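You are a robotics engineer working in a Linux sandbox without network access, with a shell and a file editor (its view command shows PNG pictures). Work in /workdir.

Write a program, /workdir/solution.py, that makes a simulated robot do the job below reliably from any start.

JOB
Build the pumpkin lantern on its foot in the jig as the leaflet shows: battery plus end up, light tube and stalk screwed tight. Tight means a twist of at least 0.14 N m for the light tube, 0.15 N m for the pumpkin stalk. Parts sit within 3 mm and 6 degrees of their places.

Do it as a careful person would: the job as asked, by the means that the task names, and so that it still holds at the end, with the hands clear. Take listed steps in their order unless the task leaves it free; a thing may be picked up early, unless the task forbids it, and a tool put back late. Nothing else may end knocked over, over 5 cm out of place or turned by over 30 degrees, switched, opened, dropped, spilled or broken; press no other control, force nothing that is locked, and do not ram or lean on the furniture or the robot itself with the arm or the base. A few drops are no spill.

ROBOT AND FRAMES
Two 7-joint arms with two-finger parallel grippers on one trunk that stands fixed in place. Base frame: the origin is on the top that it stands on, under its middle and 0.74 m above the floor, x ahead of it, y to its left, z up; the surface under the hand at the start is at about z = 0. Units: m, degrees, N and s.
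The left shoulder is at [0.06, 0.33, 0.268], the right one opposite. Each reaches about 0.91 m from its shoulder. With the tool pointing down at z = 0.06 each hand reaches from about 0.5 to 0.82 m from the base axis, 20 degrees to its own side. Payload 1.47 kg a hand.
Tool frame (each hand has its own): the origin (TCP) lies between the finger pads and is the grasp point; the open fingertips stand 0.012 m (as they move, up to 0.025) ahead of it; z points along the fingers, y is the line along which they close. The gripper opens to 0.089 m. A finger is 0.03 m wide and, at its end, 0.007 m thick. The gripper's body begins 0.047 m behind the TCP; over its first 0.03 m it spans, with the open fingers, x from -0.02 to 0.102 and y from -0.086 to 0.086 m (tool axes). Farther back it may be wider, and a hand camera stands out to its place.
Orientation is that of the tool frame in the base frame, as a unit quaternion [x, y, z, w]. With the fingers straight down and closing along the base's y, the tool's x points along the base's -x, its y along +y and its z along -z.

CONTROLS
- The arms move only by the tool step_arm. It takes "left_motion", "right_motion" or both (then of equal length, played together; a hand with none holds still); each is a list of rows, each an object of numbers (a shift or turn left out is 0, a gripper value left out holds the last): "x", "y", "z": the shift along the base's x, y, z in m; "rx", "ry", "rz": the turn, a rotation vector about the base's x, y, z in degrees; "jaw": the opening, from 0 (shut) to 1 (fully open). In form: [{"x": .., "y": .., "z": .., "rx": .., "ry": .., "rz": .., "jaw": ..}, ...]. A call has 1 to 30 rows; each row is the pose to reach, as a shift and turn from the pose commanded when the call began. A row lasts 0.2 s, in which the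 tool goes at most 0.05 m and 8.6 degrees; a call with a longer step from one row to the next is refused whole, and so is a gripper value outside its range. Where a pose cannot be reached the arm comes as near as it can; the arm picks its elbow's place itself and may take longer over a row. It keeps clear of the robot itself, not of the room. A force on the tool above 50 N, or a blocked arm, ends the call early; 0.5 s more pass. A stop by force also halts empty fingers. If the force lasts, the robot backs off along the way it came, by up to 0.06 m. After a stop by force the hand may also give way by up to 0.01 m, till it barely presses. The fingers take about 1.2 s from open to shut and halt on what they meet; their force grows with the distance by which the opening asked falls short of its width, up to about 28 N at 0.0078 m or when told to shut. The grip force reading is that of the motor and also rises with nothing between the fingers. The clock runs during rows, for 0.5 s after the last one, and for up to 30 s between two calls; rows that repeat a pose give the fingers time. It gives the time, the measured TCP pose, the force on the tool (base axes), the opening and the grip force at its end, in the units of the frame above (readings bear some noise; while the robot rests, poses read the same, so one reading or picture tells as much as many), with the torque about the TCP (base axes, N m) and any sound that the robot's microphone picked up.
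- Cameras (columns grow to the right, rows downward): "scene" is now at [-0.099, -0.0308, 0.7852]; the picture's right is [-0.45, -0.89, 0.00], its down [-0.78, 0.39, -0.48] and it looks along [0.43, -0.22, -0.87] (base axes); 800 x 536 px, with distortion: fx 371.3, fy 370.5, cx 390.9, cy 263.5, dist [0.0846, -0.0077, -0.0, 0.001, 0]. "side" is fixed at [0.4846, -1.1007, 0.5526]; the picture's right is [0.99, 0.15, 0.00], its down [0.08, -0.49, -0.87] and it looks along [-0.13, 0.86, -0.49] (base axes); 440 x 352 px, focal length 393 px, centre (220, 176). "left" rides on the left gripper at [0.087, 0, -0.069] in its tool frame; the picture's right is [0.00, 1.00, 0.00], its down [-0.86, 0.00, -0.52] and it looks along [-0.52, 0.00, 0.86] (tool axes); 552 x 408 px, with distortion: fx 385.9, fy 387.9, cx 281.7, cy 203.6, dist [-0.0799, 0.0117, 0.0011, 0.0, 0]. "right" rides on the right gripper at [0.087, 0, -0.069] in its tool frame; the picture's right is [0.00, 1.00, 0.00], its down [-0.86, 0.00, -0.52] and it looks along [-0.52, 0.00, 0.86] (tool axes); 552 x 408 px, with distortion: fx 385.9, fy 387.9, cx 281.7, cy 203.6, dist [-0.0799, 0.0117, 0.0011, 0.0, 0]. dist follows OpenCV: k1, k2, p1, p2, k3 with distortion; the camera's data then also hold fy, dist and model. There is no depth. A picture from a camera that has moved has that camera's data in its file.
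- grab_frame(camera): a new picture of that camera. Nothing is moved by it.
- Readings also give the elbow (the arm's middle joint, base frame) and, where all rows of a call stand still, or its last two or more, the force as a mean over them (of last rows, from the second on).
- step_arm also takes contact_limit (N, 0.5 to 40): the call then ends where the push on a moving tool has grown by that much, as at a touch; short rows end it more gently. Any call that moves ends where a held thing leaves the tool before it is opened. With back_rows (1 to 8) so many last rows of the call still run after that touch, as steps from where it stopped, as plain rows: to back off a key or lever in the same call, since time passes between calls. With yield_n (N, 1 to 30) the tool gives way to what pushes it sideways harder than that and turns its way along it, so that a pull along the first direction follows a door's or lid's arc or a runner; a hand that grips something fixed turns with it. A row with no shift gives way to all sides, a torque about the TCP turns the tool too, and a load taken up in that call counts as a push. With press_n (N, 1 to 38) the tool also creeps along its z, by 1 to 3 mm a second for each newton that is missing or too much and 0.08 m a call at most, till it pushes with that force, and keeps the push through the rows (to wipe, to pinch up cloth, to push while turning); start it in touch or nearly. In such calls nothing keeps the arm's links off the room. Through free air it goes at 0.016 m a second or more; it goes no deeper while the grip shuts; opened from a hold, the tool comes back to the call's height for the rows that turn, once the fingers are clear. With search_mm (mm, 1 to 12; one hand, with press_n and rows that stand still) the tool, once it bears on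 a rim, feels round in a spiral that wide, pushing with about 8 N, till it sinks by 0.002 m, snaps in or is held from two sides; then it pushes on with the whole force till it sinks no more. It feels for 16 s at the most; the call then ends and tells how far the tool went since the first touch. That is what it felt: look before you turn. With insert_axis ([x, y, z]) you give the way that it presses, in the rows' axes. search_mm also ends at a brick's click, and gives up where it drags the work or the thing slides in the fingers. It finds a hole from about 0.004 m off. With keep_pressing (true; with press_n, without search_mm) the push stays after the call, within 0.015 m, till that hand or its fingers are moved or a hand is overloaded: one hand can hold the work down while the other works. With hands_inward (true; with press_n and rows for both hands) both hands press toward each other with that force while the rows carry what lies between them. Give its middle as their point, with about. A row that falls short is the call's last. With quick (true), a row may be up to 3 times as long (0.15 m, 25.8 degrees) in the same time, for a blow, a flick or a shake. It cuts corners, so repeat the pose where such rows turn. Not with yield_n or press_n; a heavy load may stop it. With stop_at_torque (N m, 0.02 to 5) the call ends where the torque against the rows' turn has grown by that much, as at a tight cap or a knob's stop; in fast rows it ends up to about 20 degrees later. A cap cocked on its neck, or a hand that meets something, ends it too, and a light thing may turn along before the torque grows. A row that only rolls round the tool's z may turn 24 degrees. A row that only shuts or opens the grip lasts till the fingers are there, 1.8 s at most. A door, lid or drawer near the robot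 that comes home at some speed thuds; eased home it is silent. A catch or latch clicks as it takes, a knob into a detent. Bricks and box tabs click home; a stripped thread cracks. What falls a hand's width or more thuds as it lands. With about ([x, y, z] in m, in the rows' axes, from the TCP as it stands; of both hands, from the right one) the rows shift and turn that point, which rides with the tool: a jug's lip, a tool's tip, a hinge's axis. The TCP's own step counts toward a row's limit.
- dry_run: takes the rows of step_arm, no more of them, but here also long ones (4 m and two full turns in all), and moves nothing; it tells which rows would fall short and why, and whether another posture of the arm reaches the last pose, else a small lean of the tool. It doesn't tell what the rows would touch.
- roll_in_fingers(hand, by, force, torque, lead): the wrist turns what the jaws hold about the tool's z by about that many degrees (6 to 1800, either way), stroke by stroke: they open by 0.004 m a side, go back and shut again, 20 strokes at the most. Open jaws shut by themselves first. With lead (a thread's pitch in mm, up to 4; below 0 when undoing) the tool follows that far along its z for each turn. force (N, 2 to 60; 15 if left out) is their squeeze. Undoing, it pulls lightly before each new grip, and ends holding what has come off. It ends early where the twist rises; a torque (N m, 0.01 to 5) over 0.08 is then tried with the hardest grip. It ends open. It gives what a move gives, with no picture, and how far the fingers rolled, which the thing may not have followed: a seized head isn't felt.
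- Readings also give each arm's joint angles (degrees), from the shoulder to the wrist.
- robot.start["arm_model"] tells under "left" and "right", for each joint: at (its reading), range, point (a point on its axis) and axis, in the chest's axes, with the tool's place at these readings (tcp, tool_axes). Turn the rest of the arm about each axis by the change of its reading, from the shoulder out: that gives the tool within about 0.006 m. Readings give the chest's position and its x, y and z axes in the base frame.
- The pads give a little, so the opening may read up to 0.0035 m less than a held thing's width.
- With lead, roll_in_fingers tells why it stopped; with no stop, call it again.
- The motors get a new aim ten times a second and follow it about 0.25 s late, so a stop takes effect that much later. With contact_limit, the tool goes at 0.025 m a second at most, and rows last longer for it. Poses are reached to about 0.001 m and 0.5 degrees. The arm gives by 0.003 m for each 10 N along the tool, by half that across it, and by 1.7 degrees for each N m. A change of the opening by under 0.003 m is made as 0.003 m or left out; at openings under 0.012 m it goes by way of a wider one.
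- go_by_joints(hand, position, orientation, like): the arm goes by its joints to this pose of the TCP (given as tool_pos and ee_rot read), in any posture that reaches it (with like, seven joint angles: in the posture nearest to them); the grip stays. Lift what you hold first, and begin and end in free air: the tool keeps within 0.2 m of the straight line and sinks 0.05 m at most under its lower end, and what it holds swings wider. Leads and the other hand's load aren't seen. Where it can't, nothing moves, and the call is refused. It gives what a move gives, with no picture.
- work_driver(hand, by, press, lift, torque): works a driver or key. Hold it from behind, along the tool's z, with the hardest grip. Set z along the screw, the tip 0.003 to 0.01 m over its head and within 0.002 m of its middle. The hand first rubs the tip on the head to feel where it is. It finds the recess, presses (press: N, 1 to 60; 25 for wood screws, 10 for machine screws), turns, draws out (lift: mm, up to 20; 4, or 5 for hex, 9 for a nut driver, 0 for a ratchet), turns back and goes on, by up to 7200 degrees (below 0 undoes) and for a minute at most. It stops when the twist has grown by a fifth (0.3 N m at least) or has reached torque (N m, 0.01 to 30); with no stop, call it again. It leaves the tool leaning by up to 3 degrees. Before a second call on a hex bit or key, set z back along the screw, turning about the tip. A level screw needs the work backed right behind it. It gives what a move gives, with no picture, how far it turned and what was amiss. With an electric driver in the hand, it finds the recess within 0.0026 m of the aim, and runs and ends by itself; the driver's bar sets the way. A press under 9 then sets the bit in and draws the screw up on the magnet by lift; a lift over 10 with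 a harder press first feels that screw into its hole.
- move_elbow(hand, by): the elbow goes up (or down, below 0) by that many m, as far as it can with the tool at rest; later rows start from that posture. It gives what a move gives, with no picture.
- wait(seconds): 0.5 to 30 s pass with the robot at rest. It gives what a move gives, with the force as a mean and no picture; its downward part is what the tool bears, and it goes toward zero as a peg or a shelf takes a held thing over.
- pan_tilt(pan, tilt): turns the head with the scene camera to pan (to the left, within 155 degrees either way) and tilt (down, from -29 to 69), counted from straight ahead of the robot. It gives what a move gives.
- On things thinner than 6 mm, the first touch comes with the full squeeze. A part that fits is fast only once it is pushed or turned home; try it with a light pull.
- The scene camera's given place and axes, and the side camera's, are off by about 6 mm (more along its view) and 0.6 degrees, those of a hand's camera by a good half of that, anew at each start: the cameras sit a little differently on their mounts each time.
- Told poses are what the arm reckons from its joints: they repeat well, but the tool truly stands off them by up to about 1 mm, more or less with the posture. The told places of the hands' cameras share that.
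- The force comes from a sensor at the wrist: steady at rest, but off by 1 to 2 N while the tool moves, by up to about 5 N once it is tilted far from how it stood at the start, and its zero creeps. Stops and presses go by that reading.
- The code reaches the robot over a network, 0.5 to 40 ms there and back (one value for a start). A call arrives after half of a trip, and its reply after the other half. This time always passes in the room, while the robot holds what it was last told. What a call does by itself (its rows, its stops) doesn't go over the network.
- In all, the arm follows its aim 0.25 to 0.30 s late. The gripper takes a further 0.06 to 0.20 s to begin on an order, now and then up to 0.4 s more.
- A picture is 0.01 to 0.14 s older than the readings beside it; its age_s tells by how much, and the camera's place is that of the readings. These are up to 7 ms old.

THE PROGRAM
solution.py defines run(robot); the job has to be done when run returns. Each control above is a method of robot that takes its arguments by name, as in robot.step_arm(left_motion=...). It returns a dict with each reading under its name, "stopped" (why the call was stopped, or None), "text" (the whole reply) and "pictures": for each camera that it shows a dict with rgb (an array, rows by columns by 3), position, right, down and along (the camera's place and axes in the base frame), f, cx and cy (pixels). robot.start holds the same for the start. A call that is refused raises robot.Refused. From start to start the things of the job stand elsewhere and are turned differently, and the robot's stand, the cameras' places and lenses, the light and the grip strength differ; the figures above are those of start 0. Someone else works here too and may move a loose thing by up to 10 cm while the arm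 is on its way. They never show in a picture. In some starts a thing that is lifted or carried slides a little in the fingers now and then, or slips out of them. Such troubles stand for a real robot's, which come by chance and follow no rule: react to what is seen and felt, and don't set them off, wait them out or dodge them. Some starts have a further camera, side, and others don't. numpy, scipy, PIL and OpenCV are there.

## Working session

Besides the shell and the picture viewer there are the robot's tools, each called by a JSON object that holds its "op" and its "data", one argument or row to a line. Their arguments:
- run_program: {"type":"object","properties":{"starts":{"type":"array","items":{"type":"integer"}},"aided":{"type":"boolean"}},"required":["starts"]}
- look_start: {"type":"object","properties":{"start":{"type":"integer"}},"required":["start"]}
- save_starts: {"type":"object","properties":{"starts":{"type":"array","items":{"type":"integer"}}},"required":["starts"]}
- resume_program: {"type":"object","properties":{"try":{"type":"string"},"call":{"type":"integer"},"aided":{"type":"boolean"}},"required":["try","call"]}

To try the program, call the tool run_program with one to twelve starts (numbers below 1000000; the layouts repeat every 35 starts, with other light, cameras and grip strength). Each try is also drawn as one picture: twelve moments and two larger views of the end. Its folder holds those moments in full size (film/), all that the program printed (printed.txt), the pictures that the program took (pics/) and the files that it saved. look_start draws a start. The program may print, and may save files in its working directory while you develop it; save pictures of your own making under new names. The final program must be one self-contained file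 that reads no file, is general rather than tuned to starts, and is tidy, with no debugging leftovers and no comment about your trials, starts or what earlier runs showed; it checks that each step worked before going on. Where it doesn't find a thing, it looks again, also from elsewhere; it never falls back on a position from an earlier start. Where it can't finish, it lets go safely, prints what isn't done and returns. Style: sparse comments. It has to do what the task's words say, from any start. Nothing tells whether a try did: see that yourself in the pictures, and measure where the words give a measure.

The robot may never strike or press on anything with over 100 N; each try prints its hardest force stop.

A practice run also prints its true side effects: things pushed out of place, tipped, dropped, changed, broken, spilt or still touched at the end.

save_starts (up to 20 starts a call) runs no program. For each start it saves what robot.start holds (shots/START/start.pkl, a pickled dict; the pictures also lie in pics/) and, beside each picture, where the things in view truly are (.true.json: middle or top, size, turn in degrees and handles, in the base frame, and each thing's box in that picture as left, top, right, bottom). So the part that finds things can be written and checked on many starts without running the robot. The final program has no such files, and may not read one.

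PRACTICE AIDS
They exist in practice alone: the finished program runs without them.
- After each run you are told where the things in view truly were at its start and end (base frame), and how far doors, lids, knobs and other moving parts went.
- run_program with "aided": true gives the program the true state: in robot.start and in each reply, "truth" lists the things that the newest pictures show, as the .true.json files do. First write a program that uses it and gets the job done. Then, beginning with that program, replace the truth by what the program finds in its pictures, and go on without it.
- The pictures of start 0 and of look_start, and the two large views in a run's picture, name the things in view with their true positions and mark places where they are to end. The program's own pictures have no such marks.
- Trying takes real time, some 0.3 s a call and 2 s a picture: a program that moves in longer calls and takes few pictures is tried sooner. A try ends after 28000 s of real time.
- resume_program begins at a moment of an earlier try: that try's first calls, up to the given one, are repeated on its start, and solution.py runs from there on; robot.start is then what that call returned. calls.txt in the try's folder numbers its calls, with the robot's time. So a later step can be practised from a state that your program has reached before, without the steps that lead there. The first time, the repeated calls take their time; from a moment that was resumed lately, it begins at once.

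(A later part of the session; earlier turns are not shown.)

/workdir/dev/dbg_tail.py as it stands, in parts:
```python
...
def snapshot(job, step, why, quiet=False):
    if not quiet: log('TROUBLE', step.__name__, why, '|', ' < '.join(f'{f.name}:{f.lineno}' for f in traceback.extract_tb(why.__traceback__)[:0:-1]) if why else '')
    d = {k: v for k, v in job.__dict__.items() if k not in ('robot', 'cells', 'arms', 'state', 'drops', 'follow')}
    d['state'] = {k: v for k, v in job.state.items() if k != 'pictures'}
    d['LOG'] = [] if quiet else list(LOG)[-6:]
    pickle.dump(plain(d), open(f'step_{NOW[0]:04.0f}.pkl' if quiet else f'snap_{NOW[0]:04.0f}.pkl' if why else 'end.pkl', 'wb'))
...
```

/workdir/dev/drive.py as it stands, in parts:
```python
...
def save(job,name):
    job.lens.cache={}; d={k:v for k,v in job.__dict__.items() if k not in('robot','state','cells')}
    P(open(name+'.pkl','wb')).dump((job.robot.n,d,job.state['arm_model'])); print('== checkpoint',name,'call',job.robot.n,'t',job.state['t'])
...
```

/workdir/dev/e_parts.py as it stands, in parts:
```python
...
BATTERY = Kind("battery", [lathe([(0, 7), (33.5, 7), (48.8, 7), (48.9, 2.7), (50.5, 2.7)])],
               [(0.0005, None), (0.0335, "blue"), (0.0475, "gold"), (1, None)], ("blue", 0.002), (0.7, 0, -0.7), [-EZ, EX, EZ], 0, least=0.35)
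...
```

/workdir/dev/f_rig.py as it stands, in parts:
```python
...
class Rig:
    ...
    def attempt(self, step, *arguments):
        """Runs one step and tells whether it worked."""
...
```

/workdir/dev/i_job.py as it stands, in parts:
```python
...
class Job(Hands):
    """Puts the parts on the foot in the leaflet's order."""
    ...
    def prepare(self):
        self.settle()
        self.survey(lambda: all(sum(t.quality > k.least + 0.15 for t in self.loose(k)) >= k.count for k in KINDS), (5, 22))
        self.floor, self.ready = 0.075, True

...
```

```bash
cd /workdir; cat dev/mont.py; cat dev/off.py; python3 - <<'E'
from PIL import Image
P='runs/074_start3048/pics/'
n=['060_left','066_left','075_left','090_left','093_left','097_left']
W=Image.new('RGB',(552*3,408*2))
for i,k in enumerate(n):
    W.paste(Image.open(P+k+'.png'),(552*(i%3),408*(i//3)))
W.save('/tmp/m.png')
E
```

```text
import cv2,numpy as np,pickle,sys
def mont(ims,n,out='/tmp/a.png',s=1,labels=None):
    ims=[np.ascontiguousarray(i) for i in ims]
    if s!=1: ims=[cv2.resize(i,None,fx=s,fy=s,interpolation=cv2.INTER_CUBIC if s>1 else cv2.INTER_AREA) for i in ims]
    h=max(i.shape[0] for i in ims); w=max(i.shape[1] for i in ims)
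    o=np.zeros((h*((len(ims)+n-1)//n),w*n,3),np.uint8)
    for k,i in enumerate(ims):
        if i.ndim==2: i=np.dstack([i]*3)
        if labels: cv2.putText(i,str(labels[k]),(3,14),0,0.45,(255,255,0),1,cv2.LINE_AA)
        o[k//n*h:k//n*h+i.shape[0],k%n*w:k%n*w+i.shape[1]]=i
    cv2.imwrite(out,o[...,::-1])
import sys; sys.path.insert(0,'/workdir/dev')
import os; os.chdir('/tmp')
import pickle,glob,re
from i_job import *
import a_geom
from mont import mont
OBJ={('k',k.name):k for k in KINDS}; OBJ.update({('g',k.name,i):g for k in KINDS for i,g in enumerate(GRASPS[k])})
def rich(o,seen):
    if isinstance(o,tuple):
        if o[0]=='OBJ': return OBJ.get(o[1])
        if o[0]=='tuple': return tuple(rich(v,seen) for v in o[1])
        if o[1] not in seen:
            c={'Thing':Thing,'Picture':Picture}[o[0]]; x=seen[o[1]]=c.__new__(c); x.__dict__.update(rich(o[2],seen))
            if c is Picture: x.cache={}; x.__dict__.setdefault('parts',{}); x.__dict__.setdefault('fixed',x.hidden)
            else: x.__dict__.setdefault('pushed',[]); x.__dict__.setdefault('berth',0.003)
        return seen[o[1]]
    if isinstance(o,dict): return {k:rich(v,seen) for k,v in o.items()}
    if isinstance(o,list): return [rich(v,seen) for v in o]
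    return o
class R: Refused=KeyError
def offline(run,snap=None):
    fs=sorted(glob.glob(f'/workdir/runs/{run}/snap_*.pkl'))
    f=f'/workdir/runs/{run}/end.pkl' if snap=='end' else fs[0] if snap is None else min(fs,key=lambda f:abs(int(f[-8:-4])-snap))
    d=rich(pickle.load(open(f,'rb')),{})
    r=R(); r.start=dict(d['state']); r.start['pictures']=pickle.load(open('/workdir/shots/0/start.pkl','rb'))['pictures']
    Job.versus=lambda s,t:''; Job.snapshot=lambda *a:None
    j=Job(r); j.__dict__.update(d); return j
def draw(kind,pic,T,size=330):
    pts,n=kind.outline(pic,T); px=pic.project(apply(T,pts)) if len(pts) else pic.size[None]/2
    w=int(min(np.ptp(px,axis=0).max()/2+22,260)); c=(px.min(0)/2+px.max(0)/2).astype(int)-w; s=size/(2*w)
    im=(255*(pic.rgb/255.)**0.7).astype(np.uint8); cv2.drawContours(im,cv2.findContours(pic.hidden,cv2.RETR_LIST,cv2.CHAIN_APPROX_NONE)[0],-1,(160,0,160))
    im=cv2.warpAffine(im,np.array([[s,0,(0.5-c[0])*s-.5],[0,s,(0.5-c[1])*s-.5]]),(size,size),flags=cv2.INTER_CUBIC)
    for q in (px-c+.5)*s-.5: cv2.circle(im,tuple(np.round(q).astype(int)),0,(0,255,255))
    return im
def fits(j,n=4):
    ims=[];lab=[]
    for tag,t,kind,pics,T,*_ in j.LOG[-n:]:
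        for p in pics: ims.append(draw(kind,p,T)); lab.append(f'{tag} {t:.0f} {p.hand}')
    mont(ims,4,labels=lab)
def runpic(j,run,n,width=0.0):
    import json
    f=glob.glob(f'/workdir/runs/{run}/pics/{n:03d}_*.png')[0]; d=json.load(open(f[:-3]+'json')); d['rgb']=cv2.imread(f)[...,::-1]; h=f[:-4].split('_')[-1]
    p=Picture(d); p.hand=h; p.tool=p.told@inv(j.camera[h]); p.pose=p.told@j.mount[h]; block_boxes(p,p.tool,hand_boxes(width)[:6])
    t=table_tone(p); u=np.median(j.tones[h],0); p.tone=u/u[1]*(u if t is None else t)[1]; return p
def runpics(run,t0,t1):
    ts={int(l.split()[0]):float(l.split()[1]) for l in open(f'/workdir/runs/{run}/calls.txt') if l[0].isdigit()}
    ns=sorted(int(os.path.basename(f).split('_')[0]) for f in glob.glob(f'/workdir/runs/{run}/pics/*.png'))
    return [n for n in ns if t0<=ts.get(n,-1)<=t1]
if __name__=='__main__':
    j=offline(sys.argv[1],int(sys.argv[2]) if len(sys.argv)>2 else None); fits(j,int(sys.argv[3]) if len(sys.argv)>3 else 4)
    for t in j.things: print(t.kind.name,t.centre(),f'q{t.quality:.2f} s{t.shown:.2f}',t.placed,t.misses)
```

View /tmp/m.png

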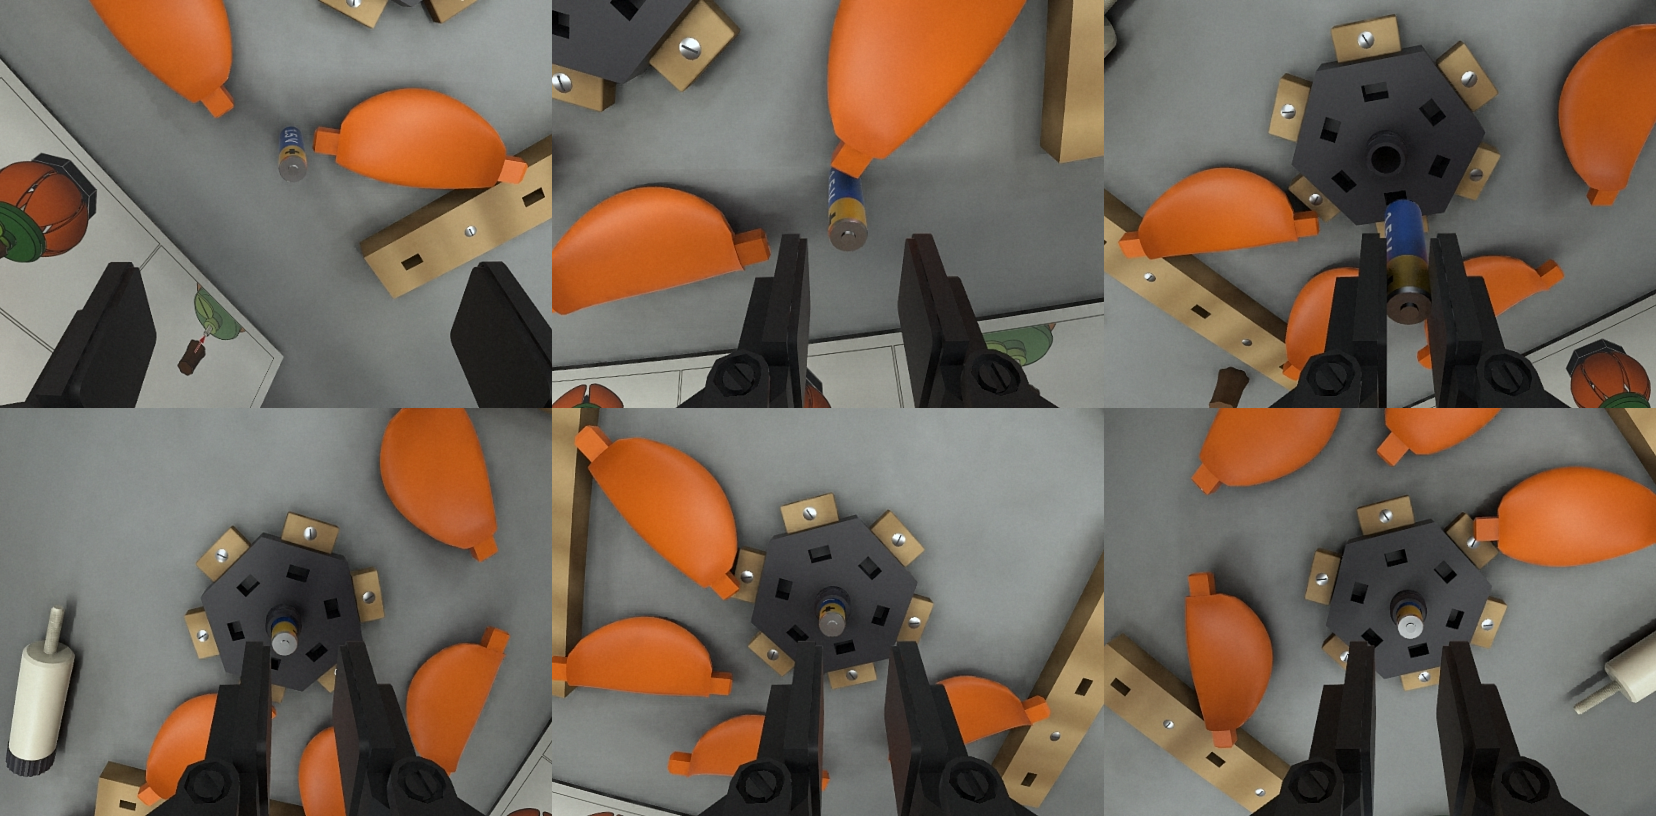

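```bash
cd /workdir/dev; cat f_rig.py; cat build.py; cat dbg_tail.py; cat /tmp/r.py
```

```text
from e_parts import *
#<<<


# ---------------------------------------------------------------- the robot

class Trouble(Exception):
    """A step did not work."""


class Rig:
    """Moves the arms clear of the room and takes pictures."""

    def __init__(self, robot):
        self.robot, self.state = robot, dict(robot.start)
        chest = np.array(self.state["chest position"])
        self.arms = {h: Arm(self.state["arm_model"][h], chest) for h in HANDS}
        self.camera = {h: inv(self.tool(h)) @ Picture(self.state["pictures"][h]).told for h in HANDS}
        self.mount = {h: np.eye(4) for h in HANDS}
        self.tones = {}
        self.solids = {"mast": mast_points()}
        self.walls = [(EX, -0.3)]
        self.things, self.held, self.lost = [], {h: None for h in HANDS}, None
        self.floor, self.failures = 0.15, 0
        self.rng = np.random.default_rng(0)

    def call(self, name, **arguments):
        reply = getattr(self.robot, name)(**arguments)
        self.state.update(reply)
        NOW[0] = self.state["t"]  # DBG
        self.trace(name, arguments, reply)  # DBG
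        if reply["stopped"] and "contact_limit" not in arguments: log("stopped", name, reply["stopped"])  # DBG
        if "sound" in reply["text"]: log("sound", [l for l in reply["text"].split("\n") if "sound" in l])  # DBG
        for hand, thing in self.held.items():
            if thing and self.width(hand) < thing.grasp.width / 2:
                self.held[hand], self.lost = None, (thing.kind, apply(self.tool(hand), thing.centre()))
                raise Trouble(f"the {thing.kind.name} slipped out of the {hand} hand")
        return reply

    def attempt(self, step, *arguments):
        """Runs one step and tells whether it worked."""
        try:
            step(*arguments)
            return True
        except Exception as why:
            print(f"{step.__name__}: {why}")
            self.snapshot(step, why)  # DBG
            return False

    def tool(self, hand):
        return frame(self.state[hand + "_tool_pos"], Rotation.from_quat(self.state[hand + "_ee_rot"]).as_matrix())

    def joints(self, hand):
        return np.radians(self.state[hand + "_joint angles"])

    def width(self, hand):
        return self.state[hand + "_grip_width"]

    def force(self, hand):
        return np.array(self.state[hand + "_ft_force"])

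    def balls(self, q, hand):
        arm = self.arms[hand]
        return np.column_stack([arm.spheres(arm.links(q[None]))[0], arm.radii])

    def develop(self, data, camera):
        pic = Picture(data)
        if camera in HANDS:
            pic.hand, pic.tool, pic.pose = camera, pic.told @ inv(self.camera[camera]), pic.told @ self.mount[camera]
        globe = unit(box_points([-1, -1, -1], [1, 1, 1], 0.7))
        for hand in HANDS:
            boxes = hand_boxes(self.width(hand))
            block_boxes(pic, self.tool(hand), boxes[:6] if hand == camera else boxes)
            for *centre, radius in self.balls(self.joints(hand), hand):
                block(pic, centre + 1.1 * radius * globe)
        mast = self.solids["mast"]
        for lo, hi in ((0, 0.08), (0.08, 0.116), (0.116, 0.3), (0.25, 0.6)):
            block(pic, mast[(mast[:, 2] > lo) & (mast[:, 2] < hi)])
        tone = table_tone(pic)
        tones = self.tones.setdefault(camera, [])
        if tone is not None:
            tones.append(tone)
        usual = np.median(tones, 0) if tones else np.full(3, 125.0)
        pic.tone = usual / usual[1] * (usual if tone is None else tone)[1]
        return pic

    def picture(self, camera):
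        for _ in range(3 * (camera in HANDS)):
            before = self.tool(camera)
            self.call("wait", seconds=0.5)
            if gap(before, self.tool(camera))[0] < 0.0025:
                break
        reply = self.robot.grab_frame(camera=camera)
        self.truth = reply.get("truth")  # DBG
        return self.develop(reply["pictures"][camera], camera)

    def space(self, hand, width=None, load="held", skip=(), other=None, **margins):
        """The obstacles for one arm; other is a planned (joints, tool pose, opening) of the second arm."""
        second = OTHER[hand]
        q, tool, opening = other or (self.joints(second), self.tool(second), self.width(second))
        points = [apply(tool, hand_points(opening))] + [p for name, p in self.solids.items() if name not in skip]
        points += [apply(t.pose, t.kind.points) for t in self.things if t not in skip]
        theirs, mine = self.held[second], self.held[hand]
        if theirs and "held" not in skip:
            points.append(apply(tool @ theirs.pose, theirs.kind.points))
        if isinstance(load, str):
            load = apply(mine.pose, mine.kind.hull) if mine else None
        margins.setdefault("floor", self.floor)
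        return Space(self.arms[hand], np.vstack(points), self.balls(q, second), self.walls,
                     self.width(hand) if width is None else width, load, **margins)

    def ranked(self, hand, goals, space, costs=0.0):
        """Clear postures for these tool poses, best first, as (cost, index of the goal, joints)."""
        goals = np.asarray(goals)
        costs = np.zeros(len(goals)) + costs
        free = np.flatnonzero(space.hand_slack(goals) >= 0)
        if not len(free):
            return []
        arm = self.arms[hand]
        q, index = arm.postures(goals[free])
        if not len(q):
            return []
        index, slack = free[index], space.slack(q)
        cost = costs[index] + arm.strain(q) + 0.25 * np.abs(q - self.joints(hand)).max(1)
        if self.held[hand]:
            # A part that slips on a wide swing may land out of reach.
            way = arm.tool(np.linspace(self.joints(hand), q, 5).reshape(-1, 7))[:, :3, 3].reshape(5, -1, 3)
            cost += 15 * np.maximum(np.linalg.norm(way - np.linspace(way[0], way[-1], 5), axis=2).max(0) - 0.08, 0)
        return [(cost[k], index[k], q[k]) for k in np.argsort(cost) if slack[k] >= 0]

    def route(self, hand, q, space, plain):
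        """Joint waypoints to this posture, or None. With a part in the hand, a detour stays as near to the foot as it can."""
        def exposure(path):
            steps = np.vstack([np.linspace(a, b, 12) for a, b in zip([here, *path], path)])
            way = self.arms[hand].tool(steps)[:, :3, 3]
            out = np.linalg.norm(way[1:] - self.solids["foot"].mean(0), axis=1)
            return np.linalg.norm(np.diff(way, axis=0), axis=1) @ (1 + 40 * np.maximum(out - 0.3, 0))

        here = self.joints(hand)
        path = space.route(here, q, self.rng, plain)
        for _ in range(6):
            if path and len(path) > 1 and self.held[hand] and exposure(path) > 1.5:
                path = min(path, space.route(here, q, self.rng, False) or path, key=exposure)
        return path

    def travel(self, hand, goal, q, space=None):
        """Goes by a planned way to this pose and posture; False if there is none."""
        space = space or self.space(hand)
        for attempt in range(3):
            path = self.route(hand, q, space, not attempt)
            if path is None:
                return False
            if self.follow(hand, path, goal):
                return True
        return False

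    def follow(self, hand, path, goal):
        """Goes through these postures, halving each stretch that bends too much or is refused; False if one is missed."""
        while path:
            here = self.joints(hand)
            tools = self.arms[hand].tool(np.linspace(here, path[0], 11))
            points, T = tools[:, :3, 3], tools[-1] if len(path) > 1 else goal
            if (np.linalg.norm(points - np.linspace(points[0], points[-1], 11), axis=1).max() > 0.12
                    or min(points[0, 2], points[-1, 2]) - points[:, 2].min() > 0.03):
                path.insert(0, (here + path[0]) / 2)
                continue
            try:
                reply = self.call("go_by_joints", hand=hand, position=T[:3, 3].tolist(), like=np.degrees(path[0]).tolist(),
                                  orientation=Rotation.from_matrix(T[:3, :3]).as_quat().tolist())
            except self.robot.Refused:
                log("refused", hand, np.degrees(here).round(), np.degrees(path[0]).round())  # DBG
                if np.abs(path[0] - here).max() < 0.25:
                    return False
                path.insert(0, (here + path[0]) / 2)
                continue
            if np.abs(self.joints(hand) - path[0]).max() > 0.5: log("posture", np.degrees(self.joints(hand)).round(), np.degrees(path[0]).round())  # DBG
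            if reply["stopped"]:
                raise Trouble(f"the {hand} arm stopped on its way: {reply['stopped']}")
            if np.abs(self.joints(hand) - path.pop(0)).max() > 0.45:
                return False
        return True

    def go(self, hand, goals, costs=0.0, space=None):
        """Goes to the best of these poses that can be reached; gives its index or None."""
        space = space or self.space(hand)
        for _, index, q in self.ranked(hand, goals, space, costs)[:4]:
            if self.travel(hand, goals[index], q, space):
                return index
        return None

    def line(self, hand, goal, step=0.02, **options):
        """Moves the tool straight to a pose."""
        here = self.tool(hand)
        distance, degrees = gap(here, goal)
        n = int(np.clip(np.ceil(max(distance / step, degrees / 6)), 1, 30))
        whole = np.r_[goal[:3, 3] - here[:3, 3], np.degrees(rotvec(goal[:3, :3] @ here[:3, :3].T))]
        rows = [dict(zip(("x", "y", "z", "rx", "ry", "rz"), (whole * (k + 1) / n).tolist())) for k in range(n)]
        return self.call("step_arm", **{hand + "_motion": rows}, **options)

    def jaw(self, hand, width):
        self.call("step_arm", **{hand + "_motion": [{"jaw": float(np.clip(width / OPEN, 0, 1))}]})
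        return self.width(hand)

    def view_pose(self, hand, target, distance, azimuth, slant):
        """The tool pose from which the camera looks at a point along this azimuth, so many degrees off the plumb."""
        R = turn(np.cross(EZ, heading(azimuth)), -slant) @ axes(-EZ, np.cross(EZ, heading(azimuth)))
        return frame(target - distance * R[:, 2], R) @ inv(self.camera[hand])
"""build.py [final]: concatenates the parts into ../solution.py"""
import sys,re
final='final' in sys.argv
out=''
for i,f in enumerate('a_geom b_arm c_fit d_see e_parts f_rig g_scene h_hands i_job'.split()):
    s=open(f'/workdir/dev/{f}.py').read()
    out+=s if i==0 else s.split('#<<<\n',1)[1]
if final:
    out=''.join(l for l in out.splitlines(True) if 'DBG' not in l)
    out=re.sub(r'\n\n\n+(    (def|@))',r'\n\n\1',out)
else:
    out+='\n\n'+open('/workdir/dev/dbg_tail.py').read()
    for a in sys.argv[1:]: out+='\n'+open(a).read()
compile(out,'solution.py','exec')
open('/workdir/solution.py','w').write(out)
print(len(out.splitlines()),'lines')
import pickle, traceback, time, copy
OBJ = {('k', k.name): k for k in KINDS}; OBJ.update({('g', k.name, i): g for k in KINDS for i, g in enumerate(GRASPS[k])}); IDS = {id(v): k for k, v in OBJ.items()}
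def plain(o):
    if id(o) in IDS: return ('OBJ', IDS[id(o)])
    if isinstance(o, (Thing, Picture)): return (type(o).__name__, id(o), {k: plain(v) for k, v in o.__dict__.items() if k != 'cache'})
    if isinstance(o, dict): return {k: plain(v) for k, v in o.items()}
    if isinstance(o, list): return [plain(v) for v in o]
    if isinstance(o, tuple): return ('tuple', [plain(v) for v in o])
    return o
def snapshot(job, step, why, quiet=False):
    if not quiet: log('TROUBLE', step.__name__, why, '|', ' < '.join(f'{f.name}:{f.lineno}' for f in traceback.extract_tb(why.__traceback__)[:0:-1]) if why else '')
    d = {k: v for k, v in job.__dict__.items() if k not in ('robot', 'cells', 'arms', 'state', 'drops', 'follow')}
    d['state'] = {k: v for k, v in job.state.items() if k != 'pictures'}
    d['LOG'] = [] if quiet else list(LOG)[-6:]
    pickle.dump(plain(d), open(f'step_{NOW[0]:04.0f}.pkl' if quiet else f'snap_{NOW[0]:04.0f}.pkl' if why else 'end.pkl', 'wb'))
Job.snapshot = snapshot
def run(robot):
    t0 = time.time(); job = Job(robot); job.build()
    log('cpu', time.process_time(), 'wall', t0 % 1e4, time.time() - t0, 'MB', resource.getrusage(0).ru_maxrss // 1024); snapshot(job, run, None)

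def versus(job, seen):
    V = seen.kind.shape.vertices; c = apply(seen.pose, (V.min(0) + V.max(0)) / 2)
    ts = [t for t in getattr(job, 'truth', None) or [] if seen.kind.name in t['name']]
    if not ts: return ''
    t = min(ts, key=lambda t: np.linalg.norm(c - t['centre']))
    return f"| err {(c - t['centre']) * 1000} tilt {angle(seen.pose[:3, 2], EZ):.0f}/{t['tilt']}"
Job.versus = versus

PRESS = ['']
def trace(job, name, arguments, reply):
    press = ''.join(l for l in reply['text'].split('\n') if 'hardest press' in l)
    if name != 'wait':
        print(f"{NOW[0]:.1f}", name, arguments.get('hand', ''), *[np.degrees(job.joints(h)).round().astype(int).tolist() for h in HANDS], np.round(arguments.get('like', [])).astype(int).tolist(), file=open('moves.txt', 'a'))
    if press != PRESS[0]: PRESS[0] = press; log('PRESS', name, press)
Job.trace = trace
def rich(o, seen):
    if isinstance(o, tuple):
        if o[0] == 'OBJ': return OBJ.get(o[1])
        if o[0] == 'tuple': return tuple(rich(v, seen) for v in o[1])
        if o[1] not in seen:
            c = {'Thing': Thing, 'Picture': Picture}[o[0]]; x = seen[o[1]] = c.__new__(c); x.__dict__.update(rich(o[2], seen))
            if c is Picture: x.cache = {}
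        return seen[o[1]]
    if isinstance(o, dict): return {k: rich(v, seen) for k, v in o.items()}
    if isinstance(o, list): return [rich(v, seen) for v in o]
    return o
def resumed(robot, snap):
    d = rich(pickle.load(open('/workdir/runs/' + snap, 'rb')), {}); d.pop('LOG'); st = d.pop('state'); st.update(robot.start)
    st['pictures'] = {h: robot.grab_frame(camera=h)['pictures'][h] for h in HANDS}
    class W:
        start = st
        def __getattr__(s, k): return getattr(robot, k)
    job = Job(W()); job.__dict__.update(d); return job
def finish(job):
    job.ready = True; job.build(); snapshot(job, run, None)
def run(robot):
    st = dict(pickle.load(open('/workdir/shots/11/start.pkl', 'rb'))); st.update(robot.start)
    st['pictures'] = {h: robot.grab_frame(camera=h)['pictures'][h] for h in HANDS}
    class W:
        start = st
        def __getattr__(s, k): return getattr(robot, k)
    job = Job(W()); job.prepare()
    for kind in (BATTERY, TUBE):
        for k in range(4):
            if job.attempt(job.add, kind): break
            job.failures += 1; job.attempt(job.recover)
        job.failures = 0
```

```bash
cd /workdir/dev; cat g_scene.py
```

```text
from f_rig import *
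#<<<


# ---------------------------------------------------------------- knowing the table

class Scene(Rig):
    """Finds the leaflet, the foot and the parts, and keeps track of them."""

    def __init__(self, robot):
        super().__init__(robot)
        self.leaflet, self.foot, self.in_vain, self.doubts = None, {}, [], []
        self.cells = np.stack(np.meshgrid(np.arange(-0.1, 0.85, 0.004), np.arange(-0.7, 0.7, 0.004), [0.018]), -1)[:, :, 0]
        self.votes = np.zeros(self.cells.shape[:2])

    def set_leaflet(self, pose):
        self.leaflet = flat(*pose)
        self.solids["leaflet"] = apply(self.leaflet, leaflet_points())
        # The wall behind it runs square to the foot, and nearly so to the leaflet.
        backs = [T[:3, 1] for T in self.foot.values()] or [turn(EZ, a) @ self.leaflet[:3, 1] for a in (-5, 5)]
        self.walls = [(EX, -0.3)] + [(-back, -back @ self.leaflet[:3, 3] - 0.085) for back in backs]

    def asides(self, hand, spot):
        """Each (joints, tool pose, opening) in which this arm leaves room for the other one's work at a spot, the best first."""
        arm, here = self.arms[hand], self.joints(hand)
        q = np.radians([[a, b, 0, c, 0, 180 - b - c, np.degrees(here[6])]
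                        for a in range(-120, 51, 10) for b, c in ((-50, 145), (-38, 135), (-22, 128))])
        q = np.vstack([q, here])
        tools, top = arm.tool(q), [*spot[:2], 0.45]
        work = np.vstack([np.linspace([*spot[:2], 0.05], top, 9), np.linspace(top, self.arms[OTHER[hand]].shoulder + 0.25 * EZ, 9)])
        body = np.hstack([arm.spheres(arm.links(q))[:, arm.link >= 2], tools[:, None, :3, 3] + np.outer([0, 0.05, 0.1], EZ)])
        room = cKDTree(work).query(body)[0]
        cost = np.exp(-room / 0.09).sum(1) + 15 * np.maximum(0.25 - room.min(1), 0) + 0.15 * np.abs(q - here).max(1)
        clear = (self.space(hand, other=self.folded(OTHER[hand])).slack(q) >= 0) & (abs(tools[:, 1, 3]) < 0.62)
        cost[-1] += -0.15 if clear[-1] and tools[-1, 2, 3] > 0.24 else 9
        clear[-1] = True
        return [(q[i], tools[i], self.width(hand)) for i in np.argsort(cost) if clear[i]]

    def folded(self, hand):
        q = np.radians([-30.0, -38, 0, 135, 0, 83, 0])
        return q, self.arms[hand].tool(q)[0], OPEN

    def step_aside(self, hand, spot):
        """Takes this arm out of the way of the other one's work at a spot; False if it cannot pass."""
        return any(np.abs(q - self.joints(hand)).max() < 0.02 or self.travel(hand, tool, q)
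                   for q, tool, _ in self.asides(hand, spot)[:5])

    def make_room(self, hand, spot):
        """Takes the other arm out of this one's way, which lets it pass first if need be."""
        if not self.step_aside(OTHER[hand], spot):
            self.step_aside(hand, spot)
            self.step_aside(OTHER[hand], spot)

    def view(self, hand, target, choices, past=0.0):
        """A picture from the best (distance, azimuth, slant, cost) that can be reached, or None.

        Aimed past the target, the picture shows it clear of the fingers."""
        goals = [self.view_pose(hand, target + past * heading(c[1]), *c[:3]) for c in choices]
        if self.go(hand, goals, [c[3] for c in choices]) is None:
            return None
        return self.picture(hand)

    def settle(self):
        """Finds the leaflet and the foot, and sets each hand's camera right on the foot."""
        for head in ((), (0, 45), (35, 50), (-35, 50)):
            if head:
                self.call("pan_tilt", pan=head[0], tilt=head[1])
            pics = [self.picture(camera) for camera in ("scene", *HANDS)]
            foot, score = find_foot(pics[0], (0.35, 0), 0.45)
            pose, contrast = find_leaflet(pics, foot if score > 0.15 else None)
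            if contrast > (0.02 if score > 0.15 else 0.045):
                break
        else:
            raise Trouble("the leaflet was not found")
        self.set_leaflet(pose)
        spot = foot[:3, 3] if score > 0.15 else apply(self.leaflet, (0, -0.3, 0))
        for hand in self.by_distance(spot):
            self.make_room(hand, spot)
            spot = self.calibrate(hand, spot)
        ahead = bearing(self.leaflet[:3, 1])
        pic = self.view(hand, apply(self.leaflet, (0, -0.03, 0.11)),
                        [(d, ahead + a, s, abs(a) / 30 + abs(s - 50) / 20) for d in (0.42, 0.48)
                         for a in (-30, -15, 0, 15, 30) for s in (35, 50, 60)])
        better, contrast = find_leaflet([pic], self.foot[hand], pose) if pic else (None, 0)
        self.set_leaflet(better if contrast > 0.04 else pose)

    def by_distance(self, spot):
        return sorted(HANDS, key=lambda h: np.linalg.norm(self.tool(h)[:2, 3] - spot[:2]))

    def by_shoulder(self, spot):
        return sorted(HANDS, key=lambda h: np.linalg.norm(self.arms[h].shoulder - spot))

    def foot_views(self, hand, spot, ways):
        """Pictures of the foot from about these (azimuth off the arm's line, slant)."""
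        out = bearing(spot - self.arms[hand].shoulder)
        pics = [self.view(hand, spot, [(d, out + azimuth + a, slant + s, abs(a) / 20 - s / 10 + 10 * d)
                                       for d in (0.23, 0.27, 0.31, 0.35) for a in (-40, -20, 0, 20, 40) for s in (0, -12)])
                for azimuth, slant in ways]
        return [pic for pic in pics if pic]

    def calibrate(self, hand, spot):
        out = bearing(spot - self.arms[hand].shoulder)
        for distance in (0.24, 0.32, 0.42):
            pic = self.view(hand, spot, [(distance, out + a, s, abs(a) / 90) for a in range(-90, 91, 30) for s in (10, 25)])
            foot, score = find_foot(pic, spot, distance / 2) if pic else (None, 0)
            if score > 0.15:
                break
        else:
            raise Trouble("the foot was not found")
        pics = [pic] + self.foot_views(hand, foot[:3, 3], ((0, 45), (-90, 30), (180, 20), (90, 30)))
        foot, mount, share = fit_foot(pics, foot, True)
        log("cal", hand, len(pics), round(share, 2), mount[:3, 3] * 1000, np.degrees(rotvec(mount[:3, :3])), foot[:3, 3] * 1000, bearing(foot[:3, 0]))  # DBG
        if share < 0.4:
            raise Trouble("the foot could not be measured")
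        foot = foot @ flat(0, 0, 60 * np.round(wrap(bearing(self.leaflet[:3, 0]) - bearing(foot[:3, 0])) / 60))
        self.foot[hand], self.mount[hand], self.lens = foot, mount, pic
        self.solids["foot"] = apply(foot, np.vstack([
            lathe([(20, r) for r in range(5, 66, 6)], 60).reshape(-1, 3), lathe([(10, 63), (32, 11)], 60).reshape(-1, 3)]))
        self.observe([pic])
        return foot[:3, 3]

    def remeasure_foot(self):
        """The foot has some play in the jig."""
        for hand in self.by_distance(self.foot["left"][:3, 3]):
            self.make_room(hand, self.foot[hand][:3, 3])
            pics = self.foot_views(hand, self.foot[hand][:3, 3], ((-90, 25), (90, 25)))
            for pic in pics:
                self.screen(pic)
            foot, _, share = fit_foot(pics, self.foot[hand]) if pics else (None, None, 0)
            if pics: log("foot", hand, len(pics), round(share, 2), (inv(self.foot[hand]) @ foot)[:3, 3] * 1000, bearing((inv(self.foot[hand]) @ foot)[:3, 0]))  # DBG
            if share > 0.6:
                self.foot[hand] = foot

    def screen(self, pic, but=()):
        """Enters the leaflet, the assembled parts and those in the hands in a picture, once."""
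        if pic.fixed is not None:
            return
        slope = BOARD[3] - BOARD[0]
        face = frame(BOARD[0], axes(np.cross(EX, slope), EX))
        block_boxes(pic, self.leaflet @ face, np.array([[[-0.004, -0.003, -0.12], [0.424, np.linalg.norm(slope) + 0.008, -0.004]]]))
        pic.fixed = pic.hidden
        for foot in self.foot.values():
            block(pic, apply(foot, [0.032 * EZ]), SOCKET.mask(pic, foot))
        poses = [(t, t.pose) for t in self.things if t.placed] + [(t, self.tool(h) @ t.pose) for h, t in self.held.items() if t]
        for thing, T in poses:
            if thing not in but:
                mask = thing.kind.shape.mask(pic, T)
                block(pic, apply(T, thing.kind.centre[None]), mask)
                pic.parts[thing.kind.name] = pic.parts.get(thing.kind.name, 0) | grown(mask, 7)

    def on_table(self, points):
        x, y, _ = apply(inv(self.leaflet), points).T
        return (abs(x) < 0.72) & (y > -0.76) & (y < 0.16) & (points[:, 0] > -0.12) & (self.reach(points) < 0.86)

    def reach(self, points):
        return np.min([np.linalg.norm((points - arm.shoulder)[:, :2], axis=1) for arm in self.arms.values()], axis=0)

    def credit(self, thing):
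        """How well a loose part fits its pictures, less what speaks against it: lying off the top, or a grip in vain."""
        height = apply(thing.pose, thing.kind.hull)[:, 2].min()
        misses = sum(kind is thing.kind and gap(T, thing.pose)[0] < 0.008 and angle(T[:3, 2], thing.pose[:3, 2]) < 20
                     for kind, T in self.in_vain)
        return thing.quality - 4 * np.clip(height - 0.005, 0, 0.02) - 0.08 * misses

    def observe(self, pics):
        """Brings the list of loose parts up to date with these pictures."""
        for pic in pics:
            self.screen(pic)
        taken = [np.zeros_like(pic.hidden) for pic in pics]

        def claim(thing):
            for pic, mask in zip(pics, taken):
                mask |= grown(thing.kind.shape.mask(pic, thing.pose), 7)

        for thing in [t for t in self.things if not t.placed]:
            if agreement(thing.kind, pics, [thing.pose])[0][0] > 0.45:
                better = refit(thing.kind, pics, thing.pose)
                if self.credit(better) < 0.86:
                    other = locate(thing.kind, pics, pics[0].project(thing.centre()), self.rng, self.credit, True)
                    if not any(t is not thing and t.kind is thing.kind and np.linalg.norm(t.centre() - other.centre()) < 0.015
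                               for t in self.things):
                        better = max(better, other, key=self.credit)
                if better.quality > thing.kind.least and np.linalg.norm(better.centre() - thing.centre()) < 0.025:
                    if len(pics) > 1 or better.quality * better.shown > 0.9 * thing.quality * thing.shown:
                        thing.pose, thing.quality, thing.shown = better.pose, better.quality, better.shown
                elif missed(thing, pics, 0.5) or len(pics) > 1 and (thing.quality < 0.6 or missed(thing, pics[:1], 0.35)):
                    close = np.linalg.norm(pics[0].pose[:3, 3] - thing.centre()) < 0.37
                    if close or thing.quality < 0.6:
                        self.things.remove(thing)
                        continue
                    thing.quality -= 0.2
            claim(thing)
        for kind in KINDS:
            if sum(t.kind is kind and t.placed for t in self.things) < kind.count:
                for k, pic in enumerate(pics):
                    self.discover(kind, pics[k:] + pics[:k], taken[k], claim)
        self.things.sort(key=lambda t: -t.placed - t.quality * t.shown)
        self.things = [t for i, t in enumerate(self.things) if t.placed or not any(
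            u.kind is t.kind and np.linalg.norm(u.centre() - t.centre()) < 0.02 for u in self.things[:i])]
        for pic, mask in zip(pics, taken):
            self.map_wood(pic, mask)

    def discover(self, kind, pics, taken, claim):
        pic = pics[0]
        name, depth = kind.mark
        missing = sum(t.kind is kind for t in self.things) < kind.count
        patches = (unexplained(pic, kind) > 0) & (missing | (pic.hidden == 0))
        for _ in range(10):
            free = closed(patches & (taken == 0), 3)
            _, labels, stats, _ = cv2.connectedComponentsWithStats(free)
            inner = cv2.distanceTransform(free, cv2.DIST_L2, 3)
            pixel = np.array(cv2.minMaxLoc(cv2.GaussianBlur(inner, (0, 0), 2))[3])
            spot = pic.on_plane([pixel], 0.015)
            scale = pic.focal[0] / np.linalg.norm(spot - pic.pose[:3, 3])
            if inner.max() < 2:
                return
            patch = labels == labels[pixel[1], pixel[0]]
            area = stats[labels[pixel[1], pixel[0]], cv2.CC_STAT_AREA] / (kind.radius * scale) ** 2
            if self.on_table(spot)[0] and inner.max() > depth * scale and 0.08 < area < 7 * kind.count:
                thing = locate(kind, [without(p, kind, self.things) for p in pics], pixel, self.rng, self.credit, missing)
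                mask = kind.shape.mask(pic, thing.pose)
                halo = grown(mask, 17) > grown(mask, 7)
                spill = (colour(pic, name)[halo & ((pic.hidden | taken) == 0)] == 1).sum() / max(halo.sum(), 1)
                if thing.quality > kind.least and thing.shown > (0.4 if kind is LOBE else 0.6) and (kind is LOBE or spill < 0.12):
                    self.things.append(thing)
                    claim(thing)
                    if taken[pixel[1], pixel[0]]:
                        continue
                elif missing:
                    self.doubts.append((kind, spot[0], abs(np.log(area))))
            y, x = np.ogrid[:pic.size[1], :pic.size[0]]
            patches &= ~(patch & ((np.hypot(x - pixel[0], y - pixel[1]) < 0.7 * kind.radius * scale) | (area > 7 * kind.count)))

    def map_wood(self, pic, taken):
        """Racks and holders: the places that look wooden from all sides."""
        px = pic.project(self.cells)
        clear = pic.inside(px, 2) & (sample(pic.hidden | taken, px) == 0)
        wood = cv2.morphologyEx(colour(pic, "wood"), cv2.MORPH_OPEN, np.ones((3, 3), np.uint8))
        wood = sample(closed(wood, 11), px) > 0
        self.votes += clear * np.where(wood, 1, -2)
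        tops = self.cells[self.votes > 0]
        self.solids["wood"] = np.vstack([tops, tops * [1, 1, 0.5]])

    def survey(self, found, slants):
        """Looks over the table, each time where least was seen, until found() is true."""
        cells = apply(self.leaflet, [(x, y, 0.01) for x in np.arange(-0.6, 0.61, 0.04) for y in np.arange(-0.66, 0.05, 0.04)
                                     if abs(x) > 0.22 or y < -0.1])
        cells = cells[(cells[:, 0] > -0.1) & (np.linalg.norm(cells, axis=1) > 0.06)]
        targets = cells[spread(cells, 0.11)]
        need = np.exp(-(np.linalg.norm(cells - self.foot["left"][:3, 3], axis=1) / 0.6) ** 4)
        for hand in sorted(HANDS, key=lambda h: abs(self.tool(h)[1, 3])):
            if found():
                return
            self.make_room(hand, 0.35 * EX)
            shoulder = self.arms[hand].shoulder
            goals = np.array([self.view_pose(hand, t, 0.43 - slants[0] / 500, bearing(t - shoulder) + a, s)
                              for t in targets if t[1] * shoulder[1] > -0.04 for a in range(0, 360, 60) for s in slants])
            local = [apply(inv(T @ self.camera[hand]), cells) for T in goals]
            shown = np.array([self.lens.inside(self.lens.lens(p) + [0, 25], 55) * np.minimum(1, 0.5 / abs(p[:, 2])) ** 2
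                              for p in local]) * np.where(cells[:, 1] * shoulder[1] > -0.02, 1, 0.25)
            for _ in range(6):
                gain = shown @ need
                best = [i for i in np.argsort(-gain)[:90] if gain[i] > 14]
                chosen = self.go(hand, goals[best], -6 * np.log(gain[best])) if best and not found() else None
                if chosen is None:
                    break
                pic = self.picture(hand)
                self.observe([pic])
                px = pic.project(cells)
                need *= 1 - pic.inside(px, 30) * np.where(sample(pic.hidden, px) > 0, 0.3, 0.95)

    def inspect(self, hand, spot, azimuth, nearest=0.23):
        """A close picture of a spot, from about 60 degrees off this azimuth."""
        self.make_room(hand, spot)
        # From above, a standing battery shows none of its colours.
        steep = 0.65 + 5 * any(np.linalg.norm(t.centre() - spot) < 0.02 for t in self.loose(BATTERY))
        choices = [(nearest + d, azimuth + a, s, abs(abs(a) - 60) / 60 + cost + 8 * d + self.rng.uniform(0, self.failures / 2))
                   for d in (0, 0.06, 0.13) for a in range(-180, 180, 30) for s, cost in ((15, steep), (28, 0), (45, 0.85))]
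        solids = cKDTree(np.vstack([self.solids["mast"], self.solids["leaflet"]]
                                   + [apply(t.pose, t.kind.points) for t in self.things if t.placed]))
        eyes = np.array([(self.view_pose(hand, spot + 0.025 * heading(c[1]), *c[:3]) @ self.camera[hand])[:3, 3] for c in choices])
        sight = solids.query(np.linspace(spot, eyes, 30)[3:], distance_upper_bound=0.05)[0].min(0)
        pic = self.view(hand, spot, [(*c[:3], c[3] + 150 * max(0.035 - s, 0)) for c, s in zip(choices, sight)], 0.025)
        if pic is None:
            self.things = [t for t in self.things if t.placed or np.linalg.norm(t.centre() - spot) > 0.01]
            raise Trouble(f"the {hand} hand cannot get a close look")
        self.observe([pic])
        return pic

    def look_for(self, kind, spot):
        """Looks at a spot from up to three sides for a missing part, which may lie there in any way."""
        hand = self.by_shoulder(spot)[0]
        below = np.vstack([spot * [1, 1, 0], self.solids["foot"]] + [apply(t.pose, t.kind.points) for t in self.things if t.placed])
        spot = np.r_[spot[:2], 0.01 + below[np.linalg.norm((below - spot)[:, :2], axis=1) < 0.04, 2].max()]
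        known, pics = self.loose(kind), []
        while len(pics) < 3 and not any(t not in known and np.linalg.norm(t.centre() - spot) < 0.3 for t in self.loose(kind)):
            azimuth = bearing(pics[0].pose[:3, 2]) + 60 * (len(pics) - 1) if pics else self.rng.uniform(0, 360)
            pics.insert(0, self.inspect(hand, spot, azimuth, 0.29))
            if len(pics) > 1:
                self.observe(pics[:2])
        log("look_for", kind.name, spot, len(pics), [(t.centre(), round(t.quality, 2)) for t in self.loose(kind)])  # DBG

    def loose(self, kind):
        return [t for t in self.things if t.kind is kind and not t.placed]

    def find(self, kind):
        """Makes sure that a loose part of this kind is known."""
        if self.lost:
            lost, self.lost = self.lost, None
            self.attempt(self.look_for, *lost)
        for slants in ((5, 22), (25, 40)):
            self.doubts.clear()
            self.survey(lambda: self.loose(kind), slants)
            spots = [self.foot["left"][:3, 3]] + [d[1] for d in sorted(self.doubts, key=lambda d: d[2]) if d[0] is kind]
            spots = [p for i, p in enumerate(spots) if all(np.linalg.norm(p - q) > 0.06 for q in spots[:i])]
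            for spot in spots[:4]:
                if not self.loose(kind):
                    self.attempt(self.look_for, kind, spot)
        if not self.loose(kind):
            raise Trouble(f"no loose {kind.name} was found")
```

```bash
cd /workdir/dev; cat > /tmp/r2.py <<'E'
def run(robot):
    job = Job(robot); job.prepare(); snapshot(job, run, None, True)
    log([(t['name'], t['centre'], t['yaw']) for t in job.truth or [] if 'foot' in t['name']])
    job.attempt(job.add, BATTERY); snapshot(job, run, None)
E
python3 build.py /tmp/r2.py; grep -n "def fit_foot" -A60 e_parts.py; grep -n "def find_foot" -A40 e_parts.py
```

```text
2586 lines
```

{"op": "run_program", "data": {
  "starts": [3048],
  "aided": true
}}

```text
start 3048: the program ran to its end; ended at 140 s after 74 calls; force stops 0; side effects: pk cell is still touched; picture: runs/075_start3048/film.png
truly, at the start (base frame, m): battery middle [0.406, -0.057, 0.025], turned 105.0 degrees; pumpkin lobe middle [0.429, -0.284, 0.019], turned -84.0 degrees; pumpkin lobe middle [0.337, -0.071, 0.019], turned -175.0 degrees; pumpkin lobe middle [0.483, -0.116, 0.019], turned -47.0 degrees; pumpkin lobe middle [0.785, -0.39, 0.019], turned 146.0 degrees; pumpkin lobe middle [0.488, -0.461, 0.019], turned -46.0 degrees; pumpkin lobe middle [0.503, -0.213, 0.019], turned -41.0 degrees; pumpkin crown middle [0.137, -0.229, 0.012], turned 132.0 degrees; pumpkin leaf middle [0.56, -0.441, 0.004], turned -42.0 degrees; light tube middle [0.34, -0.366, 0.016], turned -141.0 degrees; pumpkin stalk middle [0.618, -0.311, 0.016], turned -88.0 degrees; lantern leaflet middle [0.592, 0.043, 0.133], turned -46.0 degrees; lantern foot middle [0.375, -0.191, 0.016], turned -45.0 degrees
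truly, at the end (base frame, m): battery middle [0.373, -0.187, 0.057], turned 83.0 degrees; pumpkin lobe middle [0.429, -0.284, 0.019], turned -84.0 degrees; pumpkin lobe middle [0.337, -0.071, 0.019], turned -175.0 degrees; pumpkin lobe middle [0.483, -0.116, 0.019], turned -47.0 degrees; pumpkin lobe middle [0.785, -0.39, 0.019], turned 146.0 degrees; pumpkin lobe middle [0.488, -0.461, 0.019], turned -46.0 degrees; pumpkin lobe middle [0.503, -0.213, 0.019], turned -41.0 degrees; pumpkin crown middle [0.137, -0.229, 0.012], turned 132.0 degrees; pumpkin leaf middle [0.56, -0.441, 0.004], turned -42.0 degrees; light tube middle [0.34, -0.366, 0.016], turned -141.0 degrees; pumpkin stalk middle [0.618, -0.311, 0.016], turned -88.0 degrees; lantern foot middle [0.375, -0.191, 0.016], turned -45.0 degrees; lantern leaflet middle [0.592, 0.043, 0.133], turned -46.0 degrees
add: the battery does not go into its place
```

```bash
cd /workdir; cut -c1-220 runs/075_start3048/log.txt; grep -n "def fit_foot" -A62 dev/*_*.py | cut -d- -f3- ; grep -n "def find_foot" -A40 dev/[a-i]_*.py | cut -d- -f3-
```

```text
[28] fingers 0.10845763371844688 1.0
[28] cal left 5 0.66 [-5.11  5.02  6.51] [-0.09 -0.34  0.07] [ 370.28 -179.72    0.04] 14.166714366180075
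[52] fingers 0.06440113673166692 1.0
[52] cal right 5 0.92 [ 2.27  0.62 -3.05] [-0.14 -0.3  -0.26] [ 373.75 -192.04   -0.11] 14.752606257797147
[64] [('lantern foot', [0.375, -0.191, 0.016], -45.0)]
[83] pick battery left q0.77 d0.7 a0.0 tilt0 w0.014 True [ 0.4  -0.06  0.03] [ 7.46 15.  ] | err [-1.75 -1.01  0.91] tilt 0/0
[89] grip left 0.0141 26.5
[94] held battery left ['l'] q0.87 s0.97 [-1.68  0.32  1.3 ] [ 0.31 -0.47  0.  ] | err [ 0.23  0.19 -0.18] tilt 1/1
[98] down left [-1.02 -0.72 27.32] F [ 0.3 -0.1  0.7] M [ 0.07  0.05 -0.01] 0.0141 True []
[99] rest left [-1.02 -0.86 27.32] F [ 0.1 -0.2  0.4] M [ 0.07  0.02 -0.01] 0.0141 False []
[117] felt left [-0.02 -2.42 26.02] F [-2.3 -1.2  8.1] M [ 0.02  0.13 -0.03] 0.0136 False ['the left tool went since the first touch: [0.0011, 0.0003, -0.0012]']
[118] down left [ 0.29 -2.66 26.02] F [-0.1  0.3  0.9] M [ 0.06  0.   -0.01] 0.0136 True []
[119] rest left [ 0.09 -2.91 26.02] F [ 0.  -0.1  0.5] M [ 0.08 -0.02 -0.01] 0.0136 False []
[120] down left [ 0.15 -3.25 26.12] F [ 0.  -0.6  0.6] M [ 0.04  0.01 -0.01] 0.0136 True []
[121] rest left [ 0.08 -3.32 26.12] F [-0.1 -0.4  0.6] M [ 0.04  0.   -0.01] 0.0136 False []
[138] felt left [ -1.64 -10.32  25.23] F [0.7 1.1 7.9] M [ 0.16 -0.06 -0.01] 0.0136 False ['the left tool went since the first touch: [0.0029, -0.0056, -0.0006]']
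[139] down left [-2.28 -8.57 25.12] F [-0.1 -0.1  0.6] M [ 0.06  0.   -0.01] 0.0136 True []
[140] rest left [-2.72 -7.73 25.12] F [ 0.1 -0.3  0.3] M [0.05 0.02 0.  ] 0.0136 False []
[140] TROUBLE add the battery does not go into its place | insert:2261 < add:2475
[140] TROUBLE run None | 
dev/d_see.py:206:def fit_foot(pics, T, calibrate=False):
    """Refines the foot's pose and, if asked, finds the correction of the camera's mount. Also gives the share that fits."""
    mount, fingers = fit_fingers(pics) if calibrate else (inv(pics[0].told) @ pics[0].pose, None)
    sigma = np.r_[0.02, 0.02, 2e-4, 1e-3, 1e-3, 0.1, MOUNT_PLAY * (1 if calibrate else 1e-5)]
    for reach in (12, 10, 8) * calibrate + (6, 4, 2.5, 1.5, 1.5):
        seen = []
        for pic in pics:
            pic.pose = pic.told @ mount
            points, px, normal = foot_edges(pic, T)
            if len(points):
                offset, strength = find_edges(light(pic)[..., 1] ** 0.7, px, normal, reach)
                seen.append((pic, *[v[strength > 0.012] for v in (points, normal, px + offset[:, None] * normal)]))
        count = sum(len(s[1]) for s in seen)
        if count < 20:
            return T, mount, 0.0

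        def residuals(x):
            marks = [(T @ twist(x[:6]), *s) for s in seen] + ([(pics[0].tool, pics[0], *fingers)] if calibrate else [])
            return np.concatenate([((pic.lens(apply(inv(pic.pose @ twist(x[6:])) @ pose, points)) - at) * normal).sum(1)
                                   for pose, pic, points, normal, at in marks])

        lean = rotvec(turn(EZ, -bearing(T[:3, 0])) @ T[:3, :3])
        drift = np.r_[mount[:3, 3], rotvec(mount[:3, :3])] * calibrate
        x, left = solve(residuals, sigma, np.r_[0, 0, T[2, 3], lean[:2], 0, drift], max(0.35, reach / 3))
        T, mount = T @ twist(x[:6]), mount @ twist(x[6:])
    if calibrate: log("fingers", np.median(abs(left[count:])), np.mean(abs(left[count:]) < 0.8))  # DBG
    return T, mount, np.mean(abs(left[:count]) < 0.8)
dev/d_see.py:149:def find_foot(pic, centre, reach):
    """A first pose of the foot, a dark disc within six wooden blocks, and how well it matches."""
    step = 0.002
    dark, points = top_view(pic, colour(pic, "black"), centre, reach + 0.07, step, 0.016)
    wood = top_view(pic, colour(pic, "wood"), centre, reach + 0.07, step, 0.016)[0]
    x, y = np.meshgrid(*[np.arange(-35, 36) * step] * 2)
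    disc = (np.hypot(x, y) < 0.044).astype(np.float32)
    dark = cv2.filter2D(dark, -1, disc / disc.sum())
    found = []
    for yaw in np.arange(0, 60, 3.0):
        a = np.radians(wrap(np.degrees(np.arctan2(y, x)) - yaw, 60))
        blocks = ((abs(np.hypot(x, y) * np.cos(a) - 0.054) < 0.007) & (abs(np.hypot(x, y) * np.sin(a)) < 0.015))
        score = dark * cv2.filter2D(wood, -1, (blocks / blocks.sum()).astype(np.float32))
        found.append((score.max(), *points.reshape(-1, 3)[score.argmax(), :2], yaw))
    score, *best = max(found)
    return flat(*best), score


def foot_edges(pic, T):
    """Points on the foot's rim and slots, with normals that point from light to dark."""
    corners = np.array([heading(30 + 60 * k) for k in range(6)]) * FOOT_FLAT / np.cos(np.pi / 6) + FOOT_TOP * EZ
    points, along = along_edges(corners, 14)
    inward = np.cross(EZ, along)
    sheer = (inward * unit(apply(inv(T), pic.pose[:3, 3]) - points)).sum(1) > -0.01
    parts = [(points[sheer], along[sheer])]
    slot = np.array([[1, -1, 0], [1, 1, 0], [-1, 1, 0], [-1, -1, 0]]) * [0.0043, 0.0063, 0] + [SLOT_RADIUS, 0, FOOT_TOP]
    parts += [along_edges(slot @ turn(EZ, 60 * k).T, 3) for k in range(6)]
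    points, along = (np.vstack(p) for p in zip(*parts))
    px, normal = edge_normals(pic, T, points, along)
    normal *= np.sign(((pic.project(apply(T, points + 1e-3 * np.cross(EZ, along))) - px) * normal).sum(1))[:, None]
    keep = pic.inside(px, 6) & (sample(pic.hidden, px) == 0)
    return points[keep], px[keep], normal[keep]


def fit_fingers(pics):
    """A first correction of the camera's mount, and the fingers' outline as (points, normals, pixels)."""
    pic, image = pics[0], np.max([light(p)[..., 1] for p in pics], 0)
    a, b = np.vstack([FINGER_EDGES, FINGER_EDGES * [1, -1, 1]]).transpose(1, 0, 2)
    points, along = np.linspace(a, b, 40).reshape(-1, 3), np.tile(b - a, (40, 1))
    px, normal = edge_normals(pic, pic.tool, points, along)
    middle = np.sign(points[:, 1:2]) * [0, 0.047, 0] + [0.003, 0, -0.003]
```

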